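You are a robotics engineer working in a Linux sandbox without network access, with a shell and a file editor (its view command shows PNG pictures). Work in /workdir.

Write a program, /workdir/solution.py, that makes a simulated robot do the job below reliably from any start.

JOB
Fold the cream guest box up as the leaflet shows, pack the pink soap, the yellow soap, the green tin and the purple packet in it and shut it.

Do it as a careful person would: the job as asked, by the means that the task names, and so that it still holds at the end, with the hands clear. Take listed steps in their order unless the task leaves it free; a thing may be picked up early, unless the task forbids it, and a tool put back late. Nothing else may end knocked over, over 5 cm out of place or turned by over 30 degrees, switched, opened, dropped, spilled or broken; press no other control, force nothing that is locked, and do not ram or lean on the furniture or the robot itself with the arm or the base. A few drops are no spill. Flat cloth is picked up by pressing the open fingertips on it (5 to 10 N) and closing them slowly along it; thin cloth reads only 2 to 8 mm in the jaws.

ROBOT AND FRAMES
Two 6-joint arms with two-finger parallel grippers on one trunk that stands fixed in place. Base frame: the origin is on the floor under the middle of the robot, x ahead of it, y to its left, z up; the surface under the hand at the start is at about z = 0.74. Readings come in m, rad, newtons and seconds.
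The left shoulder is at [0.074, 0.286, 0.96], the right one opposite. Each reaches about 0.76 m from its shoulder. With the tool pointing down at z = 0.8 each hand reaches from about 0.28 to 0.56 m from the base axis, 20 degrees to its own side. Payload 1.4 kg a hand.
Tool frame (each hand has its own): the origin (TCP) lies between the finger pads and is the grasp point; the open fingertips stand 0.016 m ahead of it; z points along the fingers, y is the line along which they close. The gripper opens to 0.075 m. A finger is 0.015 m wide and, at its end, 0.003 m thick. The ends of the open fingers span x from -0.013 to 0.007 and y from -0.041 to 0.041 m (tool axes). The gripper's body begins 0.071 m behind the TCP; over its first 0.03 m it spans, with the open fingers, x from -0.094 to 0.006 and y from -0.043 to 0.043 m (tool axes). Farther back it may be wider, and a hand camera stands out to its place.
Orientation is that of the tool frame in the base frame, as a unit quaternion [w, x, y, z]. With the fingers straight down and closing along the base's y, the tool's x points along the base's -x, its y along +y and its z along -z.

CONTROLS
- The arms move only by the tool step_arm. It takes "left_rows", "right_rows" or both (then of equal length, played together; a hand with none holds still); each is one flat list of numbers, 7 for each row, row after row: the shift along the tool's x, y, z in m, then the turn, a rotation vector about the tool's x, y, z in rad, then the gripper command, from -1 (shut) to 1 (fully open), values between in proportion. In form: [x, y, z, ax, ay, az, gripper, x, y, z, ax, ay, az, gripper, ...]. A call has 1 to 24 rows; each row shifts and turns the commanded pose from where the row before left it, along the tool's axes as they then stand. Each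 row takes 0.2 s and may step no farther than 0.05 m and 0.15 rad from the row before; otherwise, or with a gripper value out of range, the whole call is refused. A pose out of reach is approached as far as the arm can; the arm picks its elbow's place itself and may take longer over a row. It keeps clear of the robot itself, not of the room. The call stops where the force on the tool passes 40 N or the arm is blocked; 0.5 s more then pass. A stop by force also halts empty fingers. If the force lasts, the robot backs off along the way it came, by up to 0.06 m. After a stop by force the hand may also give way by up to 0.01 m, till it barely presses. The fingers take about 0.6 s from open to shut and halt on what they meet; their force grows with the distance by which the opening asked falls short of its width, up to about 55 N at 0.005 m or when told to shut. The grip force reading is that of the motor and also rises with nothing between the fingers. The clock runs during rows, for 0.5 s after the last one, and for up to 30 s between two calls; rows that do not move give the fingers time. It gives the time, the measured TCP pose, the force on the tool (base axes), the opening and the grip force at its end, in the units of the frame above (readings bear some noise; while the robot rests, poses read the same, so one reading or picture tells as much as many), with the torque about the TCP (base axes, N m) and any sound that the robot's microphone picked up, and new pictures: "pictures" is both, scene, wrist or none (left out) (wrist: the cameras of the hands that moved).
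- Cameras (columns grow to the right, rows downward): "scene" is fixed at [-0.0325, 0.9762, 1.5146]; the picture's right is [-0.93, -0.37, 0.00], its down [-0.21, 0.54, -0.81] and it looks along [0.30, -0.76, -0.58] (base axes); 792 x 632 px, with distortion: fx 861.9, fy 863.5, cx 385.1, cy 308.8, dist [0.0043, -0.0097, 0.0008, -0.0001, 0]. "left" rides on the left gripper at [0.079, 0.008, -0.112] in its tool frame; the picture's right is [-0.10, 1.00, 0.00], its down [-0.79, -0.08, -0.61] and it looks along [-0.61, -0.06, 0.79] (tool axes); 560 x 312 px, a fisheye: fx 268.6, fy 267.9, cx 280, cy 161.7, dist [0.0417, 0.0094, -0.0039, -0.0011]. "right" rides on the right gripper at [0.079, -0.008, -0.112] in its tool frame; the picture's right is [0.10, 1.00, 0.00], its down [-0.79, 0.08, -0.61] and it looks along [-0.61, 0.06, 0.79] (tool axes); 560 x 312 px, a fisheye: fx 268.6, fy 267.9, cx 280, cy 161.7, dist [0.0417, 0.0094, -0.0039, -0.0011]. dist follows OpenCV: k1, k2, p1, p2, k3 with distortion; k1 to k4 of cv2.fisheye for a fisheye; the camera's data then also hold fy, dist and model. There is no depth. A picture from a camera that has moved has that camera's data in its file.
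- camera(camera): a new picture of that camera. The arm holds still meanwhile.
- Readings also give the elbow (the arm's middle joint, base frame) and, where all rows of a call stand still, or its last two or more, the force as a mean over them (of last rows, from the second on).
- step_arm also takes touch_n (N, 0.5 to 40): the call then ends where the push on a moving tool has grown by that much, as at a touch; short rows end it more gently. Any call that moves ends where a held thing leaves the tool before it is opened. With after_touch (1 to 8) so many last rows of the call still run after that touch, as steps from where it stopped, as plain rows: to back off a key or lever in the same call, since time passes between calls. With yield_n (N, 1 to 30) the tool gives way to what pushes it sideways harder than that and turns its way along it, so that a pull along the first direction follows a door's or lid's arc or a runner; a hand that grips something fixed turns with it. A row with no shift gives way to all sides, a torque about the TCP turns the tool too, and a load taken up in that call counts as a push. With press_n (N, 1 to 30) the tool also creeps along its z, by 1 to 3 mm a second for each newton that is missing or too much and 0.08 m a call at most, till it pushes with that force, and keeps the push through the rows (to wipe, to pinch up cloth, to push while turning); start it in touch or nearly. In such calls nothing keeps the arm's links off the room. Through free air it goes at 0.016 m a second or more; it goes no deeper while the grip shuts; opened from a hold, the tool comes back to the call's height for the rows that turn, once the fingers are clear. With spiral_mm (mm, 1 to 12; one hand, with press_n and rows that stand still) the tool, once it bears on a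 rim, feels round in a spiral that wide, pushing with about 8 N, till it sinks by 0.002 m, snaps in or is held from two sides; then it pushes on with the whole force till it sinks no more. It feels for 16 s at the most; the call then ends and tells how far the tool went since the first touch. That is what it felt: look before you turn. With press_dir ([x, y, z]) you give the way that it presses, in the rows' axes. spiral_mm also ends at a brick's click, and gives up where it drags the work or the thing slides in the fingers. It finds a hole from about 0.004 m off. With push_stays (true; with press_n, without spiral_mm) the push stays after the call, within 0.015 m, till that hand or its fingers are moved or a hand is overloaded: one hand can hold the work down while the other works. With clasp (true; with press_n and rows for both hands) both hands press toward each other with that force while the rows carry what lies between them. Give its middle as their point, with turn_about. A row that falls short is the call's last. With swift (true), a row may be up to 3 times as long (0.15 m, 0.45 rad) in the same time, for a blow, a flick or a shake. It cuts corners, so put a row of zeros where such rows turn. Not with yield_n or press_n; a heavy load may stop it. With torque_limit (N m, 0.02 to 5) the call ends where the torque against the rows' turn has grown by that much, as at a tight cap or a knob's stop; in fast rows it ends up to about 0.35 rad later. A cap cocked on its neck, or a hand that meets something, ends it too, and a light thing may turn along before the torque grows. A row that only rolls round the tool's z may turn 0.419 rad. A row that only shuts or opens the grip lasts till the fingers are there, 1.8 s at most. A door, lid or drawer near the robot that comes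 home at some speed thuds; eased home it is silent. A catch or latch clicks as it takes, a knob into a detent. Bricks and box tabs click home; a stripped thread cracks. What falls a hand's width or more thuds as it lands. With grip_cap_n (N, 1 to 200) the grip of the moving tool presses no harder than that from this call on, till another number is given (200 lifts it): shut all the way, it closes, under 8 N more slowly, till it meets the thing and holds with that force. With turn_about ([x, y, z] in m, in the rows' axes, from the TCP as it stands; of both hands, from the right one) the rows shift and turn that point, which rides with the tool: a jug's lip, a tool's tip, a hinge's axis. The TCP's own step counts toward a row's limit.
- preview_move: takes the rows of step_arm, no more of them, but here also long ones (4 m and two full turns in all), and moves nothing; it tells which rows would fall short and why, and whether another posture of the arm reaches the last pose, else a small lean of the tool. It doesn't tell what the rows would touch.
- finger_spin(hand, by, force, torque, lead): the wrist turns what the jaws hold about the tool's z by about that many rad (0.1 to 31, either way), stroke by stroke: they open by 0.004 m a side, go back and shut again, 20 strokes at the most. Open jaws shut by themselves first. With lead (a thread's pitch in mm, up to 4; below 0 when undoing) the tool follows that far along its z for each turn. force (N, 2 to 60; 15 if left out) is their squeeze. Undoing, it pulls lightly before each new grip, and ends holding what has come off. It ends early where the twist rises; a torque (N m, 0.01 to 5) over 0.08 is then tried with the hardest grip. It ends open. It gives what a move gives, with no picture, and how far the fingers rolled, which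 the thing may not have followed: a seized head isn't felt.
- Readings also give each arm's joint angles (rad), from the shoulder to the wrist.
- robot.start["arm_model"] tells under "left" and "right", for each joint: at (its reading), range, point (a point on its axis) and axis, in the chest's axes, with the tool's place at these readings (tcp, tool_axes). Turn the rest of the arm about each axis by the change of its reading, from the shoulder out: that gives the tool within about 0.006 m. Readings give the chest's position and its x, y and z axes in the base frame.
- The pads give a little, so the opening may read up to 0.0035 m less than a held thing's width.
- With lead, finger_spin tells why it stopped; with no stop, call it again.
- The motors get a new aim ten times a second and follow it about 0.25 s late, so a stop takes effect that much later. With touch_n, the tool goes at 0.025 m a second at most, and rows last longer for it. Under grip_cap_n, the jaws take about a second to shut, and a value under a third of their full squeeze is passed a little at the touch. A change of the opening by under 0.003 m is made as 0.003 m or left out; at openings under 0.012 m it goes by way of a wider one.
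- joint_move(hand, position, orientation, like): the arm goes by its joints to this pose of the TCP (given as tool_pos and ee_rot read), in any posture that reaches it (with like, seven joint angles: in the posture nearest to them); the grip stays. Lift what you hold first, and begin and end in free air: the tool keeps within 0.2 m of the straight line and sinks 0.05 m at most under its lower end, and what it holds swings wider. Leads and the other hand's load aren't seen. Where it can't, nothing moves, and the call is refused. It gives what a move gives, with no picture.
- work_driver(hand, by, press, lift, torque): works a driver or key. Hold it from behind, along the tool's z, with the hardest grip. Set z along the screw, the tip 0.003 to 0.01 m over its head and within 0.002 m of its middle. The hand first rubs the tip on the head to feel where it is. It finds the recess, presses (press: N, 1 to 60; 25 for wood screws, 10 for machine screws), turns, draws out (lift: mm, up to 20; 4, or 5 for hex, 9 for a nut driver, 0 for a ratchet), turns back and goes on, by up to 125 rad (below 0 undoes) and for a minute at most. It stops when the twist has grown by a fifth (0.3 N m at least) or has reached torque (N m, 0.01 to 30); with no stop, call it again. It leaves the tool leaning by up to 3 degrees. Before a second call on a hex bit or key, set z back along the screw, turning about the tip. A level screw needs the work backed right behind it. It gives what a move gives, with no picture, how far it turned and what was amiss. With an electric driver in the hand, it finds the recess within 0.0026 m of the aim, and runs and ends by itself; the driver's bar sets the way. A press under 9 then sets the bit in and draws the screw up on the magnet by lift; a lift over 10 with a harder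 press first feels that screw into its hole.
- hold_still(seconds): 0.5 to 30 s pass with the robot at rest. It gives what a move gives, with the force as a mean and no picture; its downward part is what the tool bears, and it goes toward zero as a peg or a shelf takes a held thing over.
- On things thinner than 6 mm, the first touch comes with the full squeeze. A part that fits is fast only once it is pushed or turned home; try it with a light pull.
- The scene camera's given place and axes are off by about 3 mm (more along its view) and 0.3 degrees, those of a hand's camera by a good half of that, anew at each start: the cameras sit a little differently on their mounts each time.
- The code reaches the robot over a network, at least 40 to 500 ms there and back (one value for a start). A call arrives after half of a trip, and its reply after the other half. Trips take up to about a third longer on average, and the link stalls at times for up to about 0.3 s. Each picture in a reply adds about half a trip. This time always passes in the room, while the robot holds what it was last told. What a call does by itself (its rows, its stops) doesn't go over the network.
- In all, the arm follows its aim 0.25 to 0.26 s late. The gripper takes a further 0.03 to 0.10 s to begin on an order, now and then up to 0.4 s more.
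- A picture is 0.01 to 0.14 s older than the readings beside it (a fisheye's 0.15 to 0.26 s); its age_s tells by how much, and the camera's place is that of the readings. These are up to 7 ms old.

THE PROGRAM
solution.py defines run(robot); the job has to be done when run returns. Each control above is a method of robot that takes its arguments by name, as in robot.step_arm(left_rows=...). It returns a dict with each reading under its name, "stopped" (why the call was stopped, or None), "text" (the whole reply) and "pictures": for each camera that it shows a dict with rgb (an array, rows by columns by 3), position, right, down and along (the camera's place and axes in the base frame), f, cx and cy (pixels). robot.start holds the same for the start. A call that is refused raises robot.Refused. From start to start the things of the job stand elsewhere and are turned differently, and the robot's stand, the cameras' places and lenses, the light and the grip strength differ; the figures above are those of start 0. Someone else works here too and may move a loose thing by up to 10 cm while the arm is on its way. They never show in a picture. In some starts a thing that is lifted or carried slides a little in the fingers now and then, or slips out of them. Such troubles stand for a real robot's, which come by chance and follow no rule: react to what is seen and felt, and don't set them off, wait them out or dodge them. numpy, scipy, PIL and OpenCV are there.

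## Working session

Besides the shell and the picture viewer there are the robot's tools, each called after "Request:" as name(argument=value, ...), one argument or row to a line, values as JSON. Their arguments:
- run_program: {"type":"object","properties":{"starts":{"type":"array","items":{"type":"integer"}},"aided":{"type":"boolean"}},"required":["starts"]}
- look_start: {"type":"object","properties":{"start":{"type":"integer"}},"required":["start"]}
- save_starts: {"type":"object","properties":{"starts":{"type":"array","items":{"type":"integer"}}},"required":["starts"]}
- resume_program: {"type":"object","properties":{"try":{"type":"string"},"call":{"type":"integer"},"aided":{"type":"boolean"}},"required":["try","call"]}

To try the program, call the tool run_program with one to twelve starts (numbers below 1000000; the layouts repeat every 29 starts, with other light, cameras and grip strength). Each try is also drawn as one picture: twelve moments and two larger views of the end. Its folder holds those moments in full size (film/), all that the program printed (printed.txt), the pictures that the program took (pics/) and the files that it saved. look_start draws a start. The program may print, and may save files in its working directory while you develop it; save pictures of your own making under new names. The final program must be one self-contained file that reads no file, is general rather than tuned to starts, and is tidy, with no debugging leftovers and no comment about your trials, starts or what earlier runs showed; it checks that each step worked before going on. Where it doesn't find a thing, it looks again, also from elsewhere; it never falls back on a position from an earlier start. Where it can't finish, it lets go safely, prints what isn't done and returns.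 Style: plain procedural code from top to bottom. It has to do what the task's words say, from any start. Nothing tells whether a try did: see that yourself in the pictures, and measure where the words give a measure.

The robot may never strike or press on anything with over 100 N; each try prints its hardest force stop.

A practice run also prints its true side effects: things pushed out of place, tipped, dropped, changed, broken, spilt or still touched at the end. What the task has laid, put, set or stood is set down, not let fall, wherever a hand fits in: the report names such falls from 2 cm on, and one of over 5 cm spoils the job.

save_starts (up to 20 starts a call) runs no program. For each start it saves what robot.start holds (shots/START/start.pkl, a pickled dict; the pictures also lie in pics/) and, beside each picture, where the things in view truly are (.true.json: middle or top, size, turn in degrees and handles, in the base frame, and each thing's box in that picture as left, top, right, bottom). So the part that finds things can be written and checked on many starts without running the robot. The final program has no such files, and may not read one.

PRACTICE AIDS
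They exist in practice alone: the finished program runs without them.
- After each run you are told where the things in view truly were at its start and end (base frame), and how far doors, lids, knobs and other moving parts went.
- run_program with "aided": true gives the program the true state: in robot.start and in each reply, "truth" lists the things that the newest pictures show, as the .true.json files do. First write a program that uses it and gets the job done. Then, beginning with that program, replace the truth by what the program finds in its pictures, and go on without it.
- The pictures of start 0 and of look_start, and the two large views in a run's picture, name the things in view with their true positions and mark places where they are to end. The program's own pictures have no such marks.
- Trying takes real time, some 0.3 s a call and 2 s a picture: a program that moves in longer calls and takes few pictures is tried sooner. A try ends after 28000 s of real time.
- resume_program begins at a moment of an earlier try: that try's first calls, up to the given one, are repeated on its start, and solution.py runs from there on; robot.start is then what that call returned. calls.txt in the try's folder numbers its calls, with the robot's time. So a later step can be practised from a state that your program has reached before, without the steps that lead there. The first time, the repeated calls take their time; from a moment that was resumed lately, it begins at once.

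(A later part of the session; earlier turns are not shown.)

```bash
cd /workdir && cp dev/banked_088.py solution.py && cat src/20_move.py && cat dev/lk3.py
```

```text
# ---------------------------------------------------------------------------------- moving

FINGERTIP = np.array([2.0, 0, 16])
NO_PUSH = (0, 0, 0)
WAIT = {}


def to(p=None, R=None, gap=None, push=None):
    """A waypoint in the box frame: fingertip, attitude, opening, force to exert. What is left out stays."""
    values = dict(p=p, R=R, gap=gap, push=push)
    return {name: np.array(value, float) for name, value in values.items() if value is not None}


def take_reading(reply):
    job.reading = reply
    job.clicks += reply['text'].partition('heard:')[2].count('click')


def hold_still(seconds):
    take_reading(job.robot.hold_still(seconds=seconds))


def read_pose(hand):
    w, x, y, z = job.reading[hand + '_ee_rot']
    return 1e3 * np.array(job.reading[hand + '_tool_pos']) - TABLE, Rotation.from_quat([x, y, z, w]).as_matrix()


def read_gap(hand):
    return 1e3 * job.reading[hand + '_gripper_width']


def link_angles(hand, p, R):
    """The angles of the links while the motors read this tool pose."""
    near = np.array(job.reading[hand + '_joint angles'])[JOINTS]
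    return inverse(arms[hand].nominal, p, R, near)[0] + arms[hand].give


def sag(chain, q):
    """How far the arm's own weight turns each link beyond its motor."""
    _, R, points, axes = forward(chain, q)
    centres = np.array([(points[1] + points[2]) / 2, (points[2] + points[3]) / 2, points[3], points[4],
                        points[5] + 30 * R[:, 2]])
    lever = np.array([LINK_WEIGHT[max(j - 1, 0):] @ (centres[max(j - 1, 0):] - points[j]) for j in range(6)])
    return FLEX * (lever[:, 0] * axes[:, 1] - lever[:, 1] * axes[:, 0])


def set_up(robot):
    job.robot, job.reading, job.clicks = robot, robot.start, 0
    box.pose, box.folds = np.zeros(3), dict.fromkeys(PANELS, 0.0)
    room.scene_camera, room.things, room.far_side = {}, {}, np.full(len(CELL_Y), CELL_X[-1])
    room.shelf_margin = 22
    for hand, arm in arms.items():
        arm.nominal = arm.chain = nominal_chain(robot.start, hand)
        arm.errors, arm.give, arm.heading = np.zeros(17), np.zeros(6), np.zeros(6)
        p, R = arm.command = read_pose(hand)
        arm.give = sag(arm.nominal, link_angles(hand, p, R))
        arm.q = link_angles(hand, p, R)
        arm.gap, arm.push, arm.finger, arm.pinning = read_gap(hand), np.zeros(3), 0, None
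        arm.squeeze = arm.astray = False
        camera = camera_of(robot.start['pictures'][hand])
        arm.mount = R.T @ (camera['p'] - p), R.T @ camera['R']


def from_box(points, pose):
    return np.asarray(points) @ rot_z(pose[2]).T + [pose[0], pose[1], 0]


def into_box(points, pose):
    return (np.asarray(points) - [pose[0], pose[1], 0]) @ rot_z(pose[2])


def guided_point(hand, gap):
    """The point that waypoints lead: between the fingertips, or the tip of finger -1 or 1."""
    return FINGERTIP + [0, arms[hand].finger * gap / 2, 0]


def tip_at(hand, q, gap):
    p, R = forward(arms[hand].chain, q)[:2]
    return into_box(p + R @ guided_point(hand, gap), box.pose), rot_z(-box.pose[2]) @ R


def aimed_tip(hand):
    return tip_at(hand, arms[hand].q, arms[hand].gap)


def measured_tip(hand):
    return tip_at(hand, link_angles(hand, *read_pose(hand)), read_gap(hand))[0]


def posture(hand, p, R, gap, near, pose):
    """Joint angles and their margin for a waypoint, with the box at this pose."""
    R = rot_z(pose[2]) @ R
    return inverse(arms[hand].chain, from_box(p, pose) - R @ guided_point(hand, gap), R, near)


def best_posture(hand, p, R, gap, pose):
    tries = [posture(hand, p, R, gap, MID_POSTURE + [0, 0, 0, 0, 0, roll], pose) for roll in (-1.2, 1.2)]
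    return max(tries, key=lambda found: found[1])


def can_hold(hand, p, R, pose):
    """Whether the arm reaches a waypoint with ease, clear of its shelf and of what stands behind the box."""
    arm = arms[hand]
    q, margin = best_posture(hand, p, R, 30, pose)
    if margin < 0.1:
        return False
    as_read, truly = (np.vstack(arm_parts(chain, q, 30)[:-1]) for chain in (arm.nominal, arm.chain))
    return (shelf_clearance(as_read) > room.shelf_margin and shelf_clearance(truly) > 6
            and (truly @ [1, 0, -0.5, 1] < np.interp(truly[:, 1], CELL_Y, room.far_side)).all())


def grip_value(hand):
    return -1.0 if arms[hand].squeeze else float(np.clip(arms[hand].gap / 37.5 - 1, -1, 1))


def motor_row(hand, p, R, gap, push):
    """What to tell the motors so that the soft arm reaches a waypoint and pushes as asked."""
    arm = arms[hand]
    q, margin = posture(hand, p, R, gap, arm.q, box.pose)
    if margin < -0.2:
        raise InterruptedError('out of reach')
    arm.heading = np.clip(arm.heading + (q - arm.q) / 0.004, -1, 1)
    arm.q, arm.gap, arm.push = q, float(gap), push
    _, _, points, axes = forward(arm.chain, q)
    torque = np.cross(axes, from_box(p, box.pose) - points) @ (rot_z(box.pose[2]) @ push)
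    arm.give = sag(arm.nominal, q) - FLEX * torque - PLAY * arm.heading
    motors = q - arm.give + torque / STIFFNESS + LAG * arm.heading
    aim = forward(arm.nominal, np.clip(motors, *(arm.nominal['limits'] + [0.07, -0.07]).T))
    return aim[0], aim[1], grip_value(hand)


def rows_needed(start, end, speed, turn):
    change = (end['push'] - start['push']) @ start['R']
    angle = np.degrees(np.linalg.norm(rotation_vector(start['R'].T @ end['R'])))
    return int(np.ceil(max(1, np.linalg.norm(end['p'] - start['p']) / speed,
                           angle / turn + 0.6 * np.linalg.norm(change[:2]),
                           np.linalg.norm(change / [2.5, 2.5, 6]))))


def plan_rows(paths, speed, turn):
    now = {hand: to(*aimed_tip(hand), arms[hand].gap, arms[hand].push) for hand in paths}
    rows = {hand: [] for hand in paths}
    for k in range(max(map(len, paths.values()))):
        goal = {hand: {**now[hand], **path[min(k, len(path) - 1)]} for hand, path in paths.items()}
        count = max(rows_needed(now[hand], goal[hand], speed, turn) for hand in paths)
        for hand in paths:
            start, end = now[hand], goal[hand]
            twist = rotation_vector(start['R'].T @ end['R'])
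            for s in np.arange(1, count + 1) / count:
                p, gap, push = (start[name] * (1 - s) + end[name] * s for name in ('p', 'gap', 'push'))
                rows[hand].append(motor_row(hand, p, start['R'] @ rotation(twist * s), gap, push))
        now = goal
    return list(zip(*rows.values()))


def play_rows(hands, rows, options):
    """Send one call's worth of rows and return how many of them are done."""
    numbers = {hand + '_rows': [] for hand in hands}
    sources, done = [], 0
    while len(sources) < 24 and done < len(rows):
        steps = []
        for hand, (p, R, _) in zip(hands, rows[done]):
            p0, R0 = arms[hand].command
            steps.append(np.r_[R0.T @ (p - p0), rotation_vector(R0.T @ R)])
        excess = max(1, *[max(np.linalg.norm(s[:3]) / 49, np.linalg.norm(s[3:]) / 0.149) for s in steps])
        for hand, step, row in zip(hands, np.array(steps) / excess, rows[done]):
            p0, R0 = arms[hand].command
            arms[hand].command = p0 + R0 @ step[:3], R0 @ rotation(step[3:])
            numbers[hand + '_rows'] += [*map(float, step[:3] / 1e3), *map(float, step[3:]), row[2]]
        sources.append(done)
        done += excess == 1
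    take_reading(job.robot.step_arm(**numbers, **options))
    text = job.reading['text']
    for hand in hands:
        arms[hand].astray |= f'{hand} hand out of reach' in text
    if "would meet the robot's body" in text:
        room.shelf_margin = min(room.shelf_margin + 6, 34)
    stop = job.reading['stopped']
    if stop and 'left the tool' in text:    # as card does all the time, while it folds
        if 'stopped in row ' in text:
            done = max(1, sources[int(text.split('stopped in row ')[1].split()[0]) - 1])
        take_up_after_stop({hand: row[:2] for hand, row in zip(hands, rows[min(done, len(rows) - 1)])})
    elif stop:
        take_up_after_stop({hand: read_pose(hand) for hand in hands})
        raise InterruptedError(stop.split(';')[0])
    return done


def set_command(hand, pose):
    """Tell the robot outright which pose the motors are to aim at; tell whether it took the order."""
    x, y, z, w = Rotation.from_matrix(pose[1]).as_quat()
    try:
        take_reading(job.robot.joint_move(hand=hand, position=((pose[0] + TABLE) / 1e3).tolist(),
                                          orientation=[w, x, y, z], like=list(job.reading[hand + '_joint angles'])))
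    except job.robot.Refused:
        arms[hand].astray = True
        return False
    arms[hand].astray = bool(job.reading['stopped'])
    arms[hand].command = read_pose(hand) if arms[hand].astray else pose
    return not arms[hand].astray


def take_up_after_stop(moving):
    """A stop makes both hands slack: give the resting one its command again, and the moving ones these poses."""
    poses = {**{hand: arms[hand].command for hand in HANDS if hand not in moving}, **moving}
    for _ in range(3):
        for hand in HANDS:
            arms[hand].command = read_pose(hand)
        if all([set_command(hand, pose) for hand, pose in poses.items()]):
            return


def start_afresh(hand):
    """Plan from where the hand really is."""
    arm = arms[hand]
    arm.q, arm.gap, arm.push = link_angles(hand, *read_pose(hand)), read_gap(hand), np.zeros(3)


def move_together(paths, speed=36, turn=7.5, **options):
    """Lead hands through their waypoints, by speed and turn a row. A stop raises InterruptedError."""
    try:
        rows = plan_rows(paths, speed, turn)
        while rows:
            rows = rows[play_rows(list(paths), rows, options):]
    except InterruptedError:
        for hand in paths:
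            start_afresh(hand)
        raise


def move(hand, *path, **options):
    move_together({hand: path}, **options)


def rise(hand, height):
    x, y, z = aimed_tip(hand)[0]
    if z < height - 1:
        move(hand, to(push=NO_PUSH), to([x, y, height]))


def catch_up(hand, tolerance):
    """Friction leaves the hand short of its aim: lead it on, level, till it is there."""
    goal = aimed_tip(hand)[0]
    for _ in range(3):
        missing = (goal - measured_tip(hand)) * [1, 1, 0]
        if np.linalg.norm(missing) < tolerance:
            return
        move(hand, to(aimed_tip(hand)[0] + missing), WAIT, speed=10)


def travel(hand, p, R, gap):
    """Go straight to a waypoint in free air, rolling the wrist the way that its range allows."""
    drift = abs(link_angles(hand, *read_pose(hand)) - arms[hand].q).max()
    if (arms[hand].astray or drift > 0.025) and set_command(hand, read_pose(hand)):
        start_afresh(hand)
    start, q_start = aimed_tip(hand)[0], arms[hand].q
    q_end = best_posture(hand, p, R, gap, box.pose)[0]
    between = [to(start * (1 - s) + np.array(p) * s, tip_at(hand, q_start * (1 - s) + q_end * s, gap)[1], gap)
               for s in (0.25, 0.5, 0.75)]
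    move(hand, *between, to(p, R, gap))
    if arms[hand].astray:
        set_command(hand, arms[hand].command)


def let_go(hand):
    """Stop pushing, open a little and draw the fingers back along their length."""
    arms[hand].finger, arms[hand].squeeze = 0, False
    for _ in range(3):
        p, R = aimed_tip(hand)
        try:
            return move(hand, to(push=NO_PUSH), to(gap=min(75, read_gap(hand) + 14)), WAIT, WAIT, to(p - 50 * R[:, 2]),
                        speed=12, grip_cap_n=200)
        except InterruptedError as reason:
            print(f'the {hand} hand is caught: {reason}')


def carefully(hand, step, *details):
    """Carry out a step; if the hand is stopped on the way, take it back so that the step can be tried again."""
    try:
        step(*details)
    except InterruptedError as reason:
        print(f'{step.__name__} was stopped: {reason}')
        let_go(hand)
        return False
    return True
import sys,glob,re
for f in sorted(sum([glob.glob(f'/workdir/runs/{r}*/log.txt') for r in sys.argv[1:]],[])):
    S={'FW':0,'WT':0,'IW':0}; out=[]
    for l in open(f):
        w=l.split()
        if w[1].startswith('LOOK') or w[1] in('MARK','END'):
            if out: print(f.split('/')[-2].replace('start',''),*out); out=[]
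            continue
        if w[1]=='.':
            for k,v in re.findall(r'\b(FW|WT|IW)=(-?\d+)',l): S[k]=int(v)
            if w[2] in('slide_tab','press_wal') and 'CLICK' not in out[:-1]:
                out+=[('P' if w[2][0]=='p' else '')+f"{S['WT']}/{S['IW']}z{float(w[3].split(',')[2]):.0f}g{float(w[5][1:].split('/')[0]):.0f}/{w[5].split('/')[1]}F{w[4].split(',')[2]}"]
        if 'click' in l and 'CLICK' not in out: out+=['CLICK']
        if out and 'force on the tool' in l and 'PRINT' not in l: out+=['STOP']
```

```bash
cd /workdir && export OMP_NUM_THREADS=1 OPENBLAS_NUM_THREADS=1 && python3 dev/ends2.py 089 && cat dev/ends2.py && cat runs/094*/log.txt | cut -c1-170 | head -60
```

```text
import sys, glob, cv2, numpy as np
tiles=[]
for d in sorted(glob.glob(f'/workdir/runs/{sys.argv[1]}_*')):
    key=lambda f:int(f.split('/')[-1].split('_')[0])
    r=sorted(glob.glob(d+'/pics/*_right.png'),key=key)
    for f in (r[-3], r[-1]):
        im=cv2.resize(cv2.imread(f),(448,250),interpolation=cv2.INTER_AREA)
        cv2.putText(im,d.split('start')[-1],(4,22),0,.7,(0,255,255),2); tiles.append(im)
while len(tiles)%4: tiles.append(np.zeros_like(tiles[0]))
cv2.imwrite('/workdir/v/b.jpg',np.vstack([np.hstack(tiles[i:i+4]) for i in range(0,len(tiles),4)]))
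645 RESUMED 090_start245 lock_front 3.9
648 . push_fron r:-11.2,-120.4,56.3 F0,-0,1 g42.3/0 pin-0,-0,27  
651 . push_fron r:-10.8,-39.9,38.3 F1,0,4 g42.5/2 pin-0,1,27  LS=90 lfe=93 FW=87 WT=92 IW=12
653 . press_inn r:-10.5,-42.9,31.6 F-1,0,6 g42.5/2 pin-0,-1,26  LS=91 lfe=91 rfe=90 WT=98 IW=19
654 . press_inn r:-9.8,-45.6,27.1 F-0,1,6 g39.8/2 pin-1,0,28  IW=32
655 . press_inn r:-10.3,-48.9,17.7 F-2,-1,6 g37.1/1 pin-1,-1,29  FW=88 IW=51
657 . lock_fron r:-10.9,-50.9,13.5 F-0,2,3 g20.5/10 pin-0,-1,27  lfe=90 IW=60
659 . lock_fron r:-12.6,-59.0,12.6 F-1,-3,3 g20.2/21 pin0,1,27  WT=96
660 . lock_fron r:-12.5,-59.4,12.6 F-0,-4,4 g19.1/34 pin-0,1,27  LS=89 WT=91 IW=68
661 . slide_tab r:-12.5,-60.2,12.8 F-0,-2,-0 g17.5/30 pin0,1,27  WT=84 IW=78
663 . slide_tab r:-12.5,-64.4,12.6 F-0,-1,-3 g8.8/22 pin-0,-0,26  FW=90 WT=69 IW=111
666 . slide_tab r:-11.9,-64.2,12.9 F-1,-1,22 g9.0/23 pin-0,-0,28  WT=78 IW=103
666    !! s ['heard: click, click']
668 . slide_tab r:-12.5,-65.6,5.3 F-0,-0,-1 g14.0/0 pin-0,0,27  WT=81 IW=98
669 . lock_fron r:-12.0,-65.5,4.3 F1,0,-0 g23.9/0 pin1,0,29  
670 . lock_fron r:-9.2,-61.2,62.4 F1,1,-1 g23.9/0 pin-0,0,28  
675 . press_wal r:-12.1,-60.9,44.0 F-1,1,18 g0.0/45 pin1,0,27  WT=87 IW=92
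677 . press_wal r:-9.4,-61.3,86.3 F-1,-2,-0 g0.0/45 pin-0,1,28  
677 END cpu 1 
```

View /workdir/v/b.jpg

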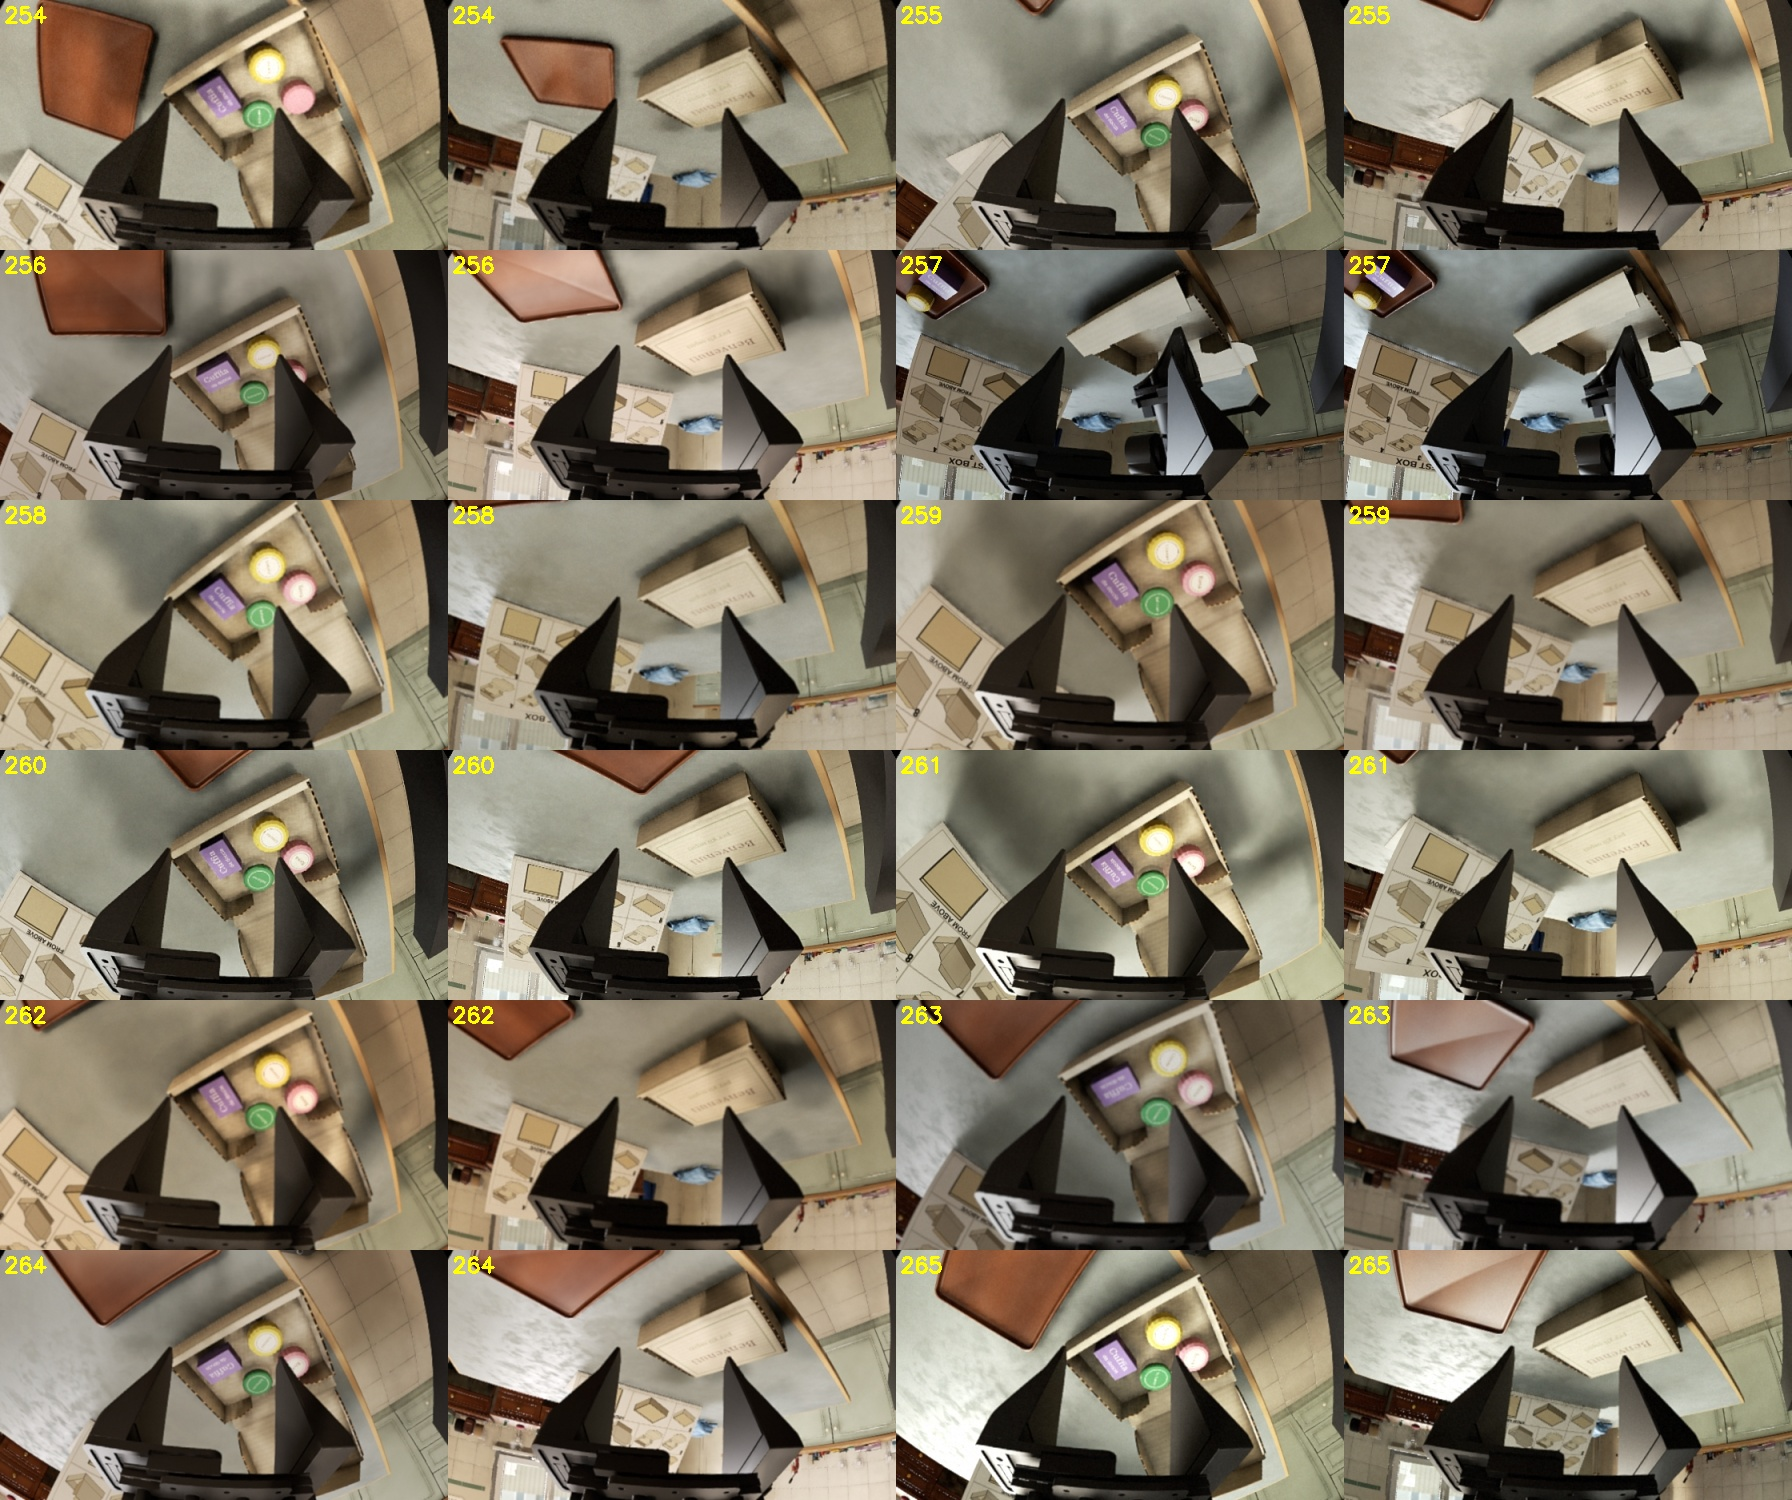

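```bash
cd /workdir && python3 dev/lk3.py 081 086 090 2>/dev/null | cut -c1-330 | head -60; grep -l "push_fron.*g7[0-9]" runs/08*/log.txt runs/09*/log.txt 2>/dev/null
```

```text
081_170 70/106z12g14/0F1 70/106z18g14/0F-1 70/111z19g9/11F1 CLICK 81/100z17g9/12F15
081_178 73/97z4g15/9F-6 73/99z5g15/7F-9 STOP
081_178 P70/106z45g0/44F20 P70/106z85g0/44F-1
081_178 P70/106z45g0/44F18 P70/106z86g0/44F-0
081_178 P70/104z45g0/44F20 P70/104z86g0/44F-1
081_178 P57/68z43g0/44F18 P57/62z86g0/44F1
081_178 72/100z3g14/5F-5 72/98z18g14/2F-3 72/101z18g12/9F2 69/111z18g9/34F2 72/101z10g14/2F-1 72/101z9g14/2F-2 72/101z13g14/1F-1 70/106z13g11/6F-0 70/106z4g11/7F13 70/106z4g11/7F13 70/106z3g14/1F-1 70/100z15g14/2F-1 70/100z15g14/2F-1 70/104z15g12/7F-0 STOP
081_178 71/103z6g13/3F-4 71/103z10g13/3F-4 71/107z11g10/8F-0 71/107z9g10/8F12 71/107z9g10/7F9 71/104z3g15/0F3 71/102z7g14/1F-1 71/99z15g14/2F-2 71/103z15g12/7F1 71/110z15g9/32F2 72/100z11g14/2F1 72/100z11g14/2F-0 72/100z12g14/2F-3 70/110z12g8/35F-0 70/110z12g8/36F22 70/110z12g8/35F14 70/105z3g14/0F1 70/105z15g14/0F-1 70/105z15g1
081_180 74/97z4g15/10F-7 74/97z6g14/7F-9 74/97z5g15/8F-2 70/110z5g9/29F-4 70/107z8g14/0F-0 70/102z8g14/2F-3 70/100z13g14/2F-2 70/104z12g12/8F0 70/110z12g9/29F1 73/98z12g14/2F-2 73/98z12g14/3F0 73/98z12g14/2F-2 70/110z12g9/22F0 70/110z12g9/22F20 70/110z12g9/22F12 70/108z4g14/0F3 70/103z6g14/1F-2 71/100z15g14/2F-2 70/107z15g11/7F0
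081_180 CLICK P83/96z43g0/36F17
081_184 70/101z13g15/3F-2 72/101z15g13/3F-3 70/110z15g9/18F-0 70/110z14g9/18F15 70/110z14g9/19F15 70/104z5g14/0F0 70/104z15g14/0F-0 70/100z15g14/2F0 70/107z15g10/7F0 70/107z7g11/8F13 70/107z7g10/8F11 70/101z5g15/2F1 70/103z6g13/6F-6 70/104z11g13/2F-3 70/110z11g9/22F-1 72/108z10g9/21F19 72/108z10g9/22F12 70/108z4g14/0F-0 70/102z8
081_187 74/98z2g15/9F-6 74/95z17g14/2F-3 74/98z17g13/9F2 69/111z17g9/32F1 72/100z16g12/4F0 72/100z16g12/5F3 72/100z17g12/4F2 70/107z16g10/7F0 70/107z10g10/9F15 70/107z9g10/9F12 70/107z2g14/1F-0 70/104z6g12/4F-3 70/104z8g12/3F-4 70/107z10g11/7F0 70/107z3g11/8F17 70/107z2g11/8F10 70/107z3g14/1F-1 70/101z8g14/1F-2 72/98z14g14/2F-2 
081_187 70/103z3g13/3F-4 70/100z18g13/3F-2 69/111z18g9/12F1 80/101z18g9/13F15 CLICK 80/101z17g9/12F16
081_189 72/100z5g14/3F-4 72/100z8g14/2F-4 70/108z8g10/8F-0 70/108z7g10/7F11 70/108z6g10/6F10 71/101z4g14/0F-0 71/101z9g13/6F-3 71/103z10g13/4F-5 70/110z10g9/38F1 70/110z11g9/38F16 70/110z10g9/38F12 70/106z4g14/0F3 70/106z12g14/0F-2 70/106z15g14/0F-1 70/106z16g12/8F2 STOP
081_189 72/100z4g14/3F-3 72/100z9g14/3F-4 70/110z10g9/14F1 70/110z10g9/15F12 72/108z10g9/14F13 74/105z4g14/0F0 74/105z13g14/0F-2 74/105z17g14/0F-1 76/105z16g9/14F2 CLICK 80/101z17g9/15F20
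081_190 71/104z14g14/0F-1 71/104z14g14/1F-1 71/110z14g9/8F0 CLICK 80/100z12g9/8F13
081_208 71/105z16g14/0F-2 71/105z16g14/0F-0 71/110z16g9/12F-0 79/101z14g9/13F13 CLICK 79/101z14g9/14F13
081_217 75/96z3g15/8F-8 74/96z6g15/7F-9 74/96z4g15/7F-3 71/110z4g9/31F-2 71/103z6g14/1F-1 71/101z6g14/1F-0 71/99z15g14/2F-4 71/103z15g12/7F2 69/111z15g9/33F-0 69/101z10g15/4F1 71/101z10g13/5F-2 71/101z10g13/4F-4 71/110z11g9/18F0 73/107z9g9/20F19 73/107z10g9/20F11 77/101z5g14/0F-0 77/101z19g14/0F0 77/101z17g14/0F1 77/101z17g9/11F
081_221 70/106z16g14/0F0 70/106z16g14/0F-1 70/110z16g9/12F0 CLICK 80/100z14g9/13F14
081_227 74/96z4g15/8F-7 74/97z6g15/7F-9 74/97z4g15/7F-4 71/109z4g9/29F-4 71/108z4g14/1F-0 71/102z6g15/1F-0 71/104z10g12/4F-4 71/110z11g9/31F-0 71/110z12g9/30F15 71/110z12g9/31F12 71/105z3g14/2F-1 71/102z4g14/2F-2 71/100z15g14/2F-2 71/103z15g12/7F3 71/111z15g9/29F2 72/100z11g14/2F-1 72/100z11g14/2F-1 72/100z14g14/2F-2 69/108z14g1
081_229 73/98z5g15/8F-6 73/98z7g14/7F-9 73/98z6g14/8F-2 71/110z6g9/36F-3 76/103z6g15/0F-1 76/103z12g15/0F-1 76/103z17g15/0F-1 76/103z17g9/10F2 CLICK 80/100z13g9/11F16
090_236 70/108z15g14/0F-1 70/110z15g9/30F-0 70/110z15g9/30F22 70/105z5g14/0F0 70/105z15g14/0F-0 70/111z15g9/10F0 CLICK 80/101z14g9/10F15
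090_245 73/98z6g15/7F-7 70/110z6g8/51F-5 70/110z7g8/51F20 70/108z4g14/0F0 70/103z14g13/6F1 70/111z15g9/11F-0 CLICK 80/100z14g9/13F16
090_255 72/100z9g14/2F-1 70/110z10g9/27F1 70/110z10g9/27F22 70/108z3g14/0F2 70/101z8g14/2F-4 70/110z8g9/26F1 70/110z8g9/26F21 70/103z4g14/1F-1 71/101z9g14/2F-3 71/110z9g9/26F0 71/110z11g9/26F23 71/108z3g14/0F3 71/101z7g14/2F-2 69/111z8g9/26F-0 69/111z10g9/26F22 69/108z2g14/0F1 71/101z8g14/2F-2 71/110z8g9/26F-0 71/110z9g9/26F21 7
090_255 71/102z3g13/4F-5 71/110z4g9/23F-0 71/110z6g9/22F20 71/108z3g14/0F0 71/108z14g14/0F-1 69/111z14g9/8F-0 CLICK 80/101z13g9/9F13
090_257 70/104z8g13/1F-1 70/110z10g9/9F0 CLICK 80/100z10g9/10F13
090_263 70/104z14g14/0F-1 70/110z15g9/20F-0 80/101z12g9/21F22 CLICK 80/98z8g14/0F-0
runs/080_start187/log.txt
runs/080_start189/log.txt
runs/080_start190/log.txt
runs/081_start178/log.txt
runs/081_start187/log.txt
runs/081_start189/log.txt
runs/090_start236/log.txt
runs/090_start255/log.txt
```

```bash
cd /workdir; echo; cat runs/095*/log.txt | cut -c1-140 | head -70
```

```text
779 POSE 363.5,145.5,3.1 LS=88 RS=90 lfe=90 rfe=90 FW=90 WT=70 IW=108
783 . adopt l:-26.5,23.5,2.0 F-1,-1,20 g0.0/38  
783 TRY 14 8 18 0
785 . main r:-17.8,-62.3,7.9 F0,1,-0 g14.2/2 pin1,-0,19  WT=71 IW=101
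787 . main r:-17.7,-64.2,8.0 F-0,1,-0 g8.9/23 pin-0,0,20  WT=69 IW=111
787 TRY 14 8 18 0
788 . main r:-17.4,-61.9,9.6 F0,2,-2 g14.2/2 pin2,-1,18  WT=71 IW=102
790 . main r:-16.8,-63.8,9.9 F1,1,0 g8.9/24 pin1,-1,19  WT=69 IW=111
790 TRY 14 8.7 18 0
791 . main r:-16.0,-61.6,11.4 F0,0,-1 g14.2/2 pin1,-0,19  IW=102
791    !! s ['stopped in row 3 (right hand): the held thing left the tool']
796 . main r:-15.9,-63.2,11.4 F1,2,-3 g8.3/54 pin1,-2,20  IW=111
796 TRY 14 8.7 18 -3
798 . main r:-15.8,-60.9,14.1 F-4,-4,-2 g12.9/5 pin0,-0,20  WT=71 IW=102
798    !! s ['stopped in row 4 (right hand): the held thing left the tool']
802 . main r:-14.6,-63.2,14.5 F0,0,-3 g8.6/54 pin-0,-2,20  IW=110
802 TRY 14 8 18 -3
804 . main r:-12.6,-61.7,18.6 F-1,-2,1 g12.5/4 pin-1,-0,19  IW=101
806 . main r:-12.1,-63.4,18.7 F-1,-1,2 g8.9/20 pin-0,-1,18  WT=69 IW=111
806 TRY 12.2 8 18 0
807 . main r:-12.5,-61.8,18.7 F-2,-1,-1 g12.5/3 pin1,-1,19  IW=103
809 . main r:-11.7,-62.7,18.8 F1,2,1 g8.9/23 pin-1,-1,19  IW=111
809 TRY 12.2 8.7 18 0
811 . main r:-11.8,-61.8,19.2 F-1,-2,-1 g12.2/3 pin-0,1,19  IW=103
812 . main r:-11.4,-63.0,19.2 F-1,1,1 g8.9/13 pin-0,-1,18  IW=111
812 TRY 17 8 18 0
814 . main r:-11.0,-59.6,19.0 F1,1,0 g17.5/2 pin0,-0,19  FW=88 IW=94
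816 . main r:-11.3,-62.6,19.4 F-2,-1,0 g9.2/13 pin-1,-1,19  FW=90 IW=110
816 TRY 17 8.7 18 0
817 . main r:-10.3,-59.4,19.5 F-1,0,0 g17.5/1 pin0,-1,18  FW=88 IW=93
817    !! s ['stopped in row 6 (right hand): the held thing left the tool']
822 . main r:-10.3,-62.9,19.7 F-1,0,-1 g8.3/54 pin1,-1,20  FW=90 IW=111
822 TRY 14 8 26 0
824 . main r:-9.8,-60.7,21.8 F1,0,-1 g14.2/2 pin1,-1,18  FW=88 WT=73 IW=96
826 . main r:-10.2,-62.5,22.2 F0,1,-0 g8.6/34 pin1,-1,19  FW=90 WT=69 IW=111
826 TRY 14 8.7 26 0
827 . main r:-10.2,-60.6,22.7 F1,1,-1 g14.2/3 pin2,-1,20  FW=89 IW=99
829 . main r:-9.7,-62.7,23.0 F-0,1,-0 g8.9/14 pin0,-1,18  FW=90 IW=111
829    !! s ['heard: click, click', 'stopped in row 8 (right hand): the force on the tool passed its limit at 40 N (the readings are from af
833 ERR InterruptedError('stopped in row 8 (right hand): the force on the tool passed its limit at 40 N (the readings are from after the sto
833 END cpu 2 WT=82 IW=98
```

```bash
cd /workdir && cat dev/ed.py && sed -n 1,30p src/10_arms.py && grep -n "def pin" -A28 src/60_flaps.py src/65_place.py | cut -d- -f3- | head -80; cat src/90_run.py
```

```text
def sub(f,*pairs):
    f='/workdir/'+(f if '/' in f else 'src/'+f+'.py'); s=open(f).read()
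    for a,b in pairs:
        assert s.count(a)==1,(f,a,s.count(a)); s=s.replace(a,b)
    open(f,'w').write(s)
def redef(f,name,text):
    import re
    f='/workdir/'+(f if '/' in f else 'src/'+f+'.py'); s=open(f).read(); i=s.index('\ndef '+name+'(')+1; m=re.compile(r'\n\n\n(?=\S)|\n*\Z').search(s,i)
    open(f,'w').write(s[:i]+text.strip('\n')+s[m.start():] if text else s[:i-3]+s[m.start():])
"""Fold the cream guest box from its flat blank, pack the four things in it and shut it.

Lengths are in mm, angles in degrees (joint angles in rad) and forces in N. Heights count from the
table top. The box frame has its origin in the middle of the box's base, with the front wall toward
-y. A fold reads 0 when flat and 90 when the box is shut.
"""
from types import SimpleNamespace

import cv2
import numpy as np
from scipy.ndimage import map_coordinates, minimum_filter1d
from scipy.spatial.transform import Rotation

HANDS = ('left', 'right')
OTHER = {'left': 'right', 'right': 'left'}
TABLE = np.array([0, 0, 740.0])

job = SimpleNamespace()                             # the robot and its latest reading
arms = {hand: SimpleNamespace() for hand in HANDS}  # each arm's model and what it was last told
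box = SimpleNamespace()                             # the box's pose and folds, as last seen
room = SimpleNamespace()                            # the table's edge and what stands round the box


# ---------------------------------------------------------------------------------- rotations

def cos_sin(angle):
    return np.array([np.cos(np.radians(angle)), np.sin(np.radians(angle))])


def rotation(vector):
src/60_flaps.py:56:def pin(hand, p, R, force):
    """Hold the box down with the shut fingers."""
    arms[hand].finger = 0
    rise(hand, 70)
    travel(hand, np.add(p, [0, 0, 65]), R, 0)
    move(hand, to(np.add(p, [0, 0, 10])), speed=25)
    move(hand, to(p), to(push=(0, 0, -3)), to(push=(0, 0, -force)), speed=5)
    arms[hand].pinning = p, R, force


def unpin(hand):
    """Fingertips that have dug into the card may cling to it: work them free, and see that the box stays."""
    def edges_in_place():
        in_sight, found = refine_box([take_view(hand)], box.pose, box.folds, {}, (5, 3, 2))[2:]
        return found / (in_sight + 1)

    arms[hand].pinning = None
    before, height = edges_in_place(), aimed_tip(hand)[0][2]
    move(hand, to(gap=14, push=(0, 0, -3)), WAIT, WAIT, WAIT)
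    rise(hand, height + 14)
    for _ in range(3):
        move(hand, to(gap=0), WAIT, WAIT, to(gap=16), WAIT, WAIT)
        rise(hand, height + 34)
        if edges_in_place() > 0.6 * before:
            break
    rise(hand, height + 67)


src/60_flaps.py:84:def pinch_up(flap):
    """Lift a flat flap a little: press one fingertip behind its hinge, squeeze its edge with the other, roll."""
    def level(gap, roll=0):
        return leaning(flap, np.degrees(2.3 / gap) + roll)

    def pressing(force):
        return -1.2 * flap.direction - [0, 0, force]

    arms['left'].finger = -flap.outer_finger
    gap, spot = flap.length + 4.5, beside(flap, -4.5)
    roll = free_lean(flap, spot, -34, box.pose)
    travel('left', beside(flap, -9.5, 62), level(gap + 10), gap + 10)
    move('left', to(beside(flap, -9.5, 11)), speed=25)
    move('left', to(beside(flap, -9.5)), to(push=(0, 0, -4)), WAIT, to(beside(flap, -6.5), level(gap + 4), gap + 4),
         to(spot, level(gap), gap, pressing(4)), WAIT, WAIT, to(push=pressing(26)), WAIT, speed=4)
    move('left', to(gap=gap - 4), WAIT, WAIT)
    move('left', to(R=level(gap, roll - 3), push=pressing(24)), turn=4)
    move('left', to(R=level(gap, roll + 17)))
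    move('left', to(gap=gap + 8), WAIT, to(push=NO_PUSH), to(beside(flap, -4.5, 30)))


def felt_weight(hand):
    """The upward force on a hand."""
    return job.reading[hand + '_wrist_force'][2]


def feel_table(hand, spot):
    """Lower a fingertip onto the table; tell at what height it meets it."""
    for height in np.arange(1.5, -7, -2):


# ---------------------------------------------------------------------------------- the job

def clear_hands():
    for hand in HANDS:
        try:
            if arms[hand].pinning:
                unpin(hand)
            elif arms[hand].push.any() or arms[hand].squeeze or aimed_tip(hand)[0][2] < 50:
                let_go(hand)
            (x, y, _), R = aimed_tip(hand)
            if can_hold(hand, (x, y, 170), R, box.pose):
                rise(hand, 170)
            step_aside(hand)
        except (InterruptedError, job.robot.Refused) as reason:
            print(f'the {hand} hand could not be taken aside: {reason}')


def attempt(stage, *details):
    """Carry out a stage of the job; if it fails, get both hands clear and take it up again."""
    for _ in range(2):
        try:
            return stage(*details)
        except (RuntimeError, InterruptedError) as reason:
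            print(f'{stage.__name__} is begun again: {reason}')
            clear_hands()
    return stage(*details)


def fold_box():
    first = attempt(place_blank)
    attempt(stand_up, first)
    signs = sorted(SIDE, key=lambda sign: sign * first.hinge[0], reverse=True)
    for sign in signs:
        attempt(fold_side, sign)
    for sign in signs[::-1]:
        attempt(fold_ears, sign)
    attempt(fold_front)
    attempt(fold_back_wall)
    for sign in SIDE:
        attempt(fold_wing, sign)
    attempt(fold_lid_flap)


def pack_things():
    attempt(draw_box_nearer)
    for name in THINGS:
        attempt(pack_thing, name)


def run(robot):
    set_up(robot)
    to_do = ['folding the box', 'packing it', 'shutting it']
    try:
        fold_box()
        to_do.pop(0)
        pack_things()
        to_do.pop(0)
        attempt(shut_lid)
        print('the box is folded, packed and shut')
    except (RuntimeError, InterruptedError, ValueError, robot.Refused) as reason:
        print(f'not done: {", ".join(to_do)} ({reason})')
    clear_hands()
```

```bash
cd /workdir && for d in 090_start255 090_start236; do echo == $d; awk '/MARK lock_front/{p=1} p' runs/$d/log.txt | grep -v slide_tab | cut -c1-150 | head -48; done
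```

```text
== 090_start255
604 MARK lock_front call 330
612 . push_fron r:-11.2,-124.8,53.4 F-1,-2,0 g41.6/0 pin0,0,24  
616 . push_fron r:-7.5,-39.4,38.6 F-1,-0,5 g44.9/2 pin-1,-0,26  LS=89 RS=89 lfe=91 rfe=91 FW=83 WT=90 IW=15
617 . press_inn r:-7.5,-40.6,33.7 F-2,-1,7 g42.3/2 pin0,-0,24  LS=90 RS=90 WT=93 IW=19
618 . press_inn r:-6.8,-43.3,27.0 F-1,-1,8 g42.1/1 pin-0,0,26  lfe=89 rfe=89 FW=86 WT=90 IW=40
620 . press_inn r:-6.0,-49.7,17.5 F3,4,4 g35.6/1 pin-1,0,26  FW=88 WT=98 IW=53
622 . lock_fron r:-13.9,-53.3,2.6 F-2,0,-0 g32.9/2 pin-0,-1,27  WT=96 IW=46
622    !! s ['stopped in row 2 (right hand): the held thing left the tool']
627 . lock_fron r:-14.1,-56.0,2.1 F0,1,3 g23.1/8 pin1,-0,25 box3,1,0 IW=62
628 . lock_fron r:-14.1,-56.6,2.2 F-1,-1,4 g22.4/29 pin0,0,25 box3,1,0 WT=94 IW=65
630 . lock_fron r:-14.2,-60.0,3.0 F-1,-2,3 g15.5/16 pin0,0,26 box3,1,0 LS=88 RS=88 WT=75 IW=95
630    !! s ['stopped in row 3 (right hand): the held thing left the tool']
684 . lock_fron r:-13.2,-60.7,3.6 F0,2,-0 g23.9/0 pin2,0,26 box3,1,0 FW=88 IW=93
685 . lock_fron r:-12.8,-58.9,61.5 F-1,-3,-1 g23.8/0 pin0,-0,25 box3,2,0 LS=86 RS=86 lfe=87 rfe=87 FW=52 WT=54 IW=65
690 . press_wal r:-11.5,-58.9,42.6 F-1,-0,18 g0.0/43 pin1,0,23 box3,2,0 LS=90 RS=90 lfe=89 rfe=88 IW=70
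692 . press_wal r:-9.7,-59.9,84.3 F-1,-0,-2 g0.0/44 pin-0,-0,26 box3,2,0 LS=86 RS=86 IW=65
694 LOOK26 375,148,1 e-0.4,0.3,0.4 627/0.67/20  FW=49(52) WT=44(55) IW=76(65)
694 MARK lock_front call 379
704 . push_fron r:-9.8,-69.0,23.5 F-2,-5,-1 g72.3/2 pin-0,0,25  FW=89
708 . push_fron r:-10.5,-67.9,15.5 F-1,-2,3 g28.3/2 pin0,-1,25  lfe=93 rfe=93 FW=90 WT=67 IW=78
710 . lock_fron r:-12.5,-53.6,2.3 F1,3,-0 g31.9/3 pin-0,1,26  lfe=89 rfe=89 FW=86 WT=64
710    !! s ['stopped in row 2 (right hand): the held thing left the tool']
712    !! j ['stopped (right hand): the held thing left the tool']
717 . lock_fron r:-13.9,-60.6,2.4 F0,1,1 g23.3/4 pin0,1,27 box-0,-4,0 FW=88 IW=94
717    !! s ['stopped in row 3 (right hand): the held thing left the tool']
722 . lock_fron r:-13.3,-62.7,2.7 F-1,-0,2 g17.7/2 pin-0,-1,27 box-0,-3,0 WT=68 IW=98
723 . lock_fron r:-13.8,-64.8,2.9 F-1,-2,4 g13.7/5 pin0,0,25 box-0,-3,0 WT=71 IW=102
734    !! s ['heard: click, click']
740 . lock_fron r:-12.9,-68.5,5.3 F0,-0,-0 g24.3/0 pin0,1,27 box-0,-3,0 
741 . lock_fron r:-7.6,-63.3,63.0 F2,3,-1 g24.3/0 pin-1,-0,28 box-0,-3,0 
746 . press_wal r:-10.4,-62.8,43.4 F-0,-0,18 g0.0/40 pin1,0,26 box-0,-3,0 WT=84 IW=95
748 . press_wal r:-9.3,-63.4,86.9 F-0,-0,-2 g0.0/40 pin-0,1,27 box-0,-3,0 
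751 . unpin l:-33.2,16.1,8.2 F-1,1,6 g14.0/0 box1,-3,0 
754 . unpin l:-25.8,20.4,18.5 F0,1,-1 g16.0/0 box1,-3,0 
760 LOOK27 374,147,1 e1.5,-1.3,0.1 530/0.76/99 
760 PRINT not done: folding the box, packing it, shutting it (practice ends here)
771 END cpu 60 
== 090_start236
631 MARK lock_front call 360
639 . push_fron r:-11.9,-122.7,52.9 F-0,1,1 g41.8/0 pin-0,-0,26  
642 . push_fron r:-9.5,-37.7,39.6 F0,-2,6 g44.8/1 pin-1,2,26  LS=89 RS=88 lfe=99 rfe=97 FW=91 WT=86 IW=12
644 . press_inn r:-9.6,-40.7,30.7 F-1,-0,8 g42.2/1 pin-1,0,26  LS=91 RS=91 lfe=94 rfe=94 WT=99 IW=19
646 . press_inn r:-8.8,-45.0,26.5 F1,1,8 g39.2/1 pin-1,-1,26  IW=32
648 . press_inn r:-9.8,-48.3,15.6 F1,1,4 g35.5/1 pin-0,2,28  lfe=92 rfe=92 IW=54
650 . lock_fron r:-14.0,-53.5,3.4 F1,2,2 g31.4/1 pin-0,0,28  lfe=89 rfe=89 FW=88 WT=96 IW=49
650    !! s ['stopped in row 2 (left hand): the force on the tool passed its limit at 40 N (the readings are from after the stop)']
651    STOP time_s: 650.9 | left_tool_pos: [0.3525, 0.1742, 0.7615] | left_ee_rot: [-0.021, -0.025, 0.969, -0.246] | left_wrist_force: [0.6, 0.5, -0.8
653 PRINT lock_front was stopped: stopped in row 2 (left hand): the force on the tool passed its limit at 40 N (the readings are from after the stop)
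656 . let_go r:-18.1,-53.9,29.2 F4,5,-11 g40.7/14 pin-1,1,27  LS=88 RS=88 lfe=88 rfe=88 FW=74 WT=69 IW=50 BW=5
656    !! s ['stopped in row 2 (left hand): the force on the tool passed its limit at 59 N (the readings are from after the stop)']
658    STOP time_s: 657.5 | left_tool_pos: [0.3489, 0.1785, 0.7597] | left_ee_rot: [-0.025, -0.027, 0.972, -0.233] | left_wrist_force: [0.5, 0.6, 0.3]
659 PRINT fold_front is begun again: stopped in row 2 (left hand): the force on the tool passed its limit at 59 N (the readings are from after the sto
662 . unpin l:-25.4,22.4,7.0 F-0,1,6 g13.3/0 box-2,1,-3 LS=84 RS=86 FW=52 WT=57 IW=30 BW=0
666 . unpin l:-21.7,24.0,18.0 F0,-1,-1 g15.9/0 box-2,1,-3 
677 MARK fold_front call 385
682 . pin l:-24.9,23.6,11.3 F0,1,2 g0.0/42 box-2,1,-3 
684 . pin l:-24.7,26.1,3.9 F-1,-1,27 g0.0/42 box-2,1,-3 
686 LOOK28 374,139,-2 e1.2,0.1,0.7 600/0.69/18  FW=49(51) WT=39(56) IW=48(30)
686 MARK lock_front call 392
696 . push_fron r:-7.6,-70.3,25.2 F2,-4,-2 g72.2/2 pin-1,-1,26  lfe=92 FW=88 WT=56
701 . push_fron r:-8.6,-67.6,20.2 F-1,-2,6 g28.1/2 pin0,1,28  LS=89 RS=89 lfe=94 rfe=94 FW=91 WT=90 IW=49
702 . lock_fron r:-10.5,-53.2,5.4 F1,3,1 g31.8/1 pin-0,1,28  lfe=89 rfe=89 FW=88 WT=94
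704 . lock_fron r:-12.1,-57.2,4.0 F2,1,3 g21.5/34 pin0,1,26  WT=90 IW=69
705 . lock_fron r:-12.0,-57.8,4.1 F0,1,2 g21.1/23 pin0,0,24  IW=71
705    !! s ['stopped in row 3 (right hand): the held thing left the tool']
710 . lock_fron r:-11.6,-63.9,4.3 F-0,-0,2 g14.1/1 pin0,2,27  FW=90 WT=70 IW=108
722    !! s ['heard: click, click']
727 . lock_fron r:-15.0,-65.9,4.8 F-1,1,0 g24.4/0 pin-0,1,27  
729 . lock_fron r:-11.8,-63.8,61.9 F0,0,-1 g24.4/0 pin-1,1,27  
733 . press_wal r:-13.2,-60.0,44.1 F-1,-1,17 g0.0/41 pin-1,0,26  WT=85 IW=94
735 . press_wal r:-10.9,-62.6,88.7 F0,1,-2 g0.0/40 pin0,2,27  
738 . unpin l:-24.0,15.1,7.2 F0,1,8 g14.1/0  
742 . unpin l:-21.7,20.1,17.5 F0,-0,0 g15.9/0  
748 LOOK29 375,139,-2 e0.2,-0.9,-0.3 539/0.76/99 
748 PRINT not done: folding the box, packing it, shutting it (practice ends here)
759 END cpu 64 
```

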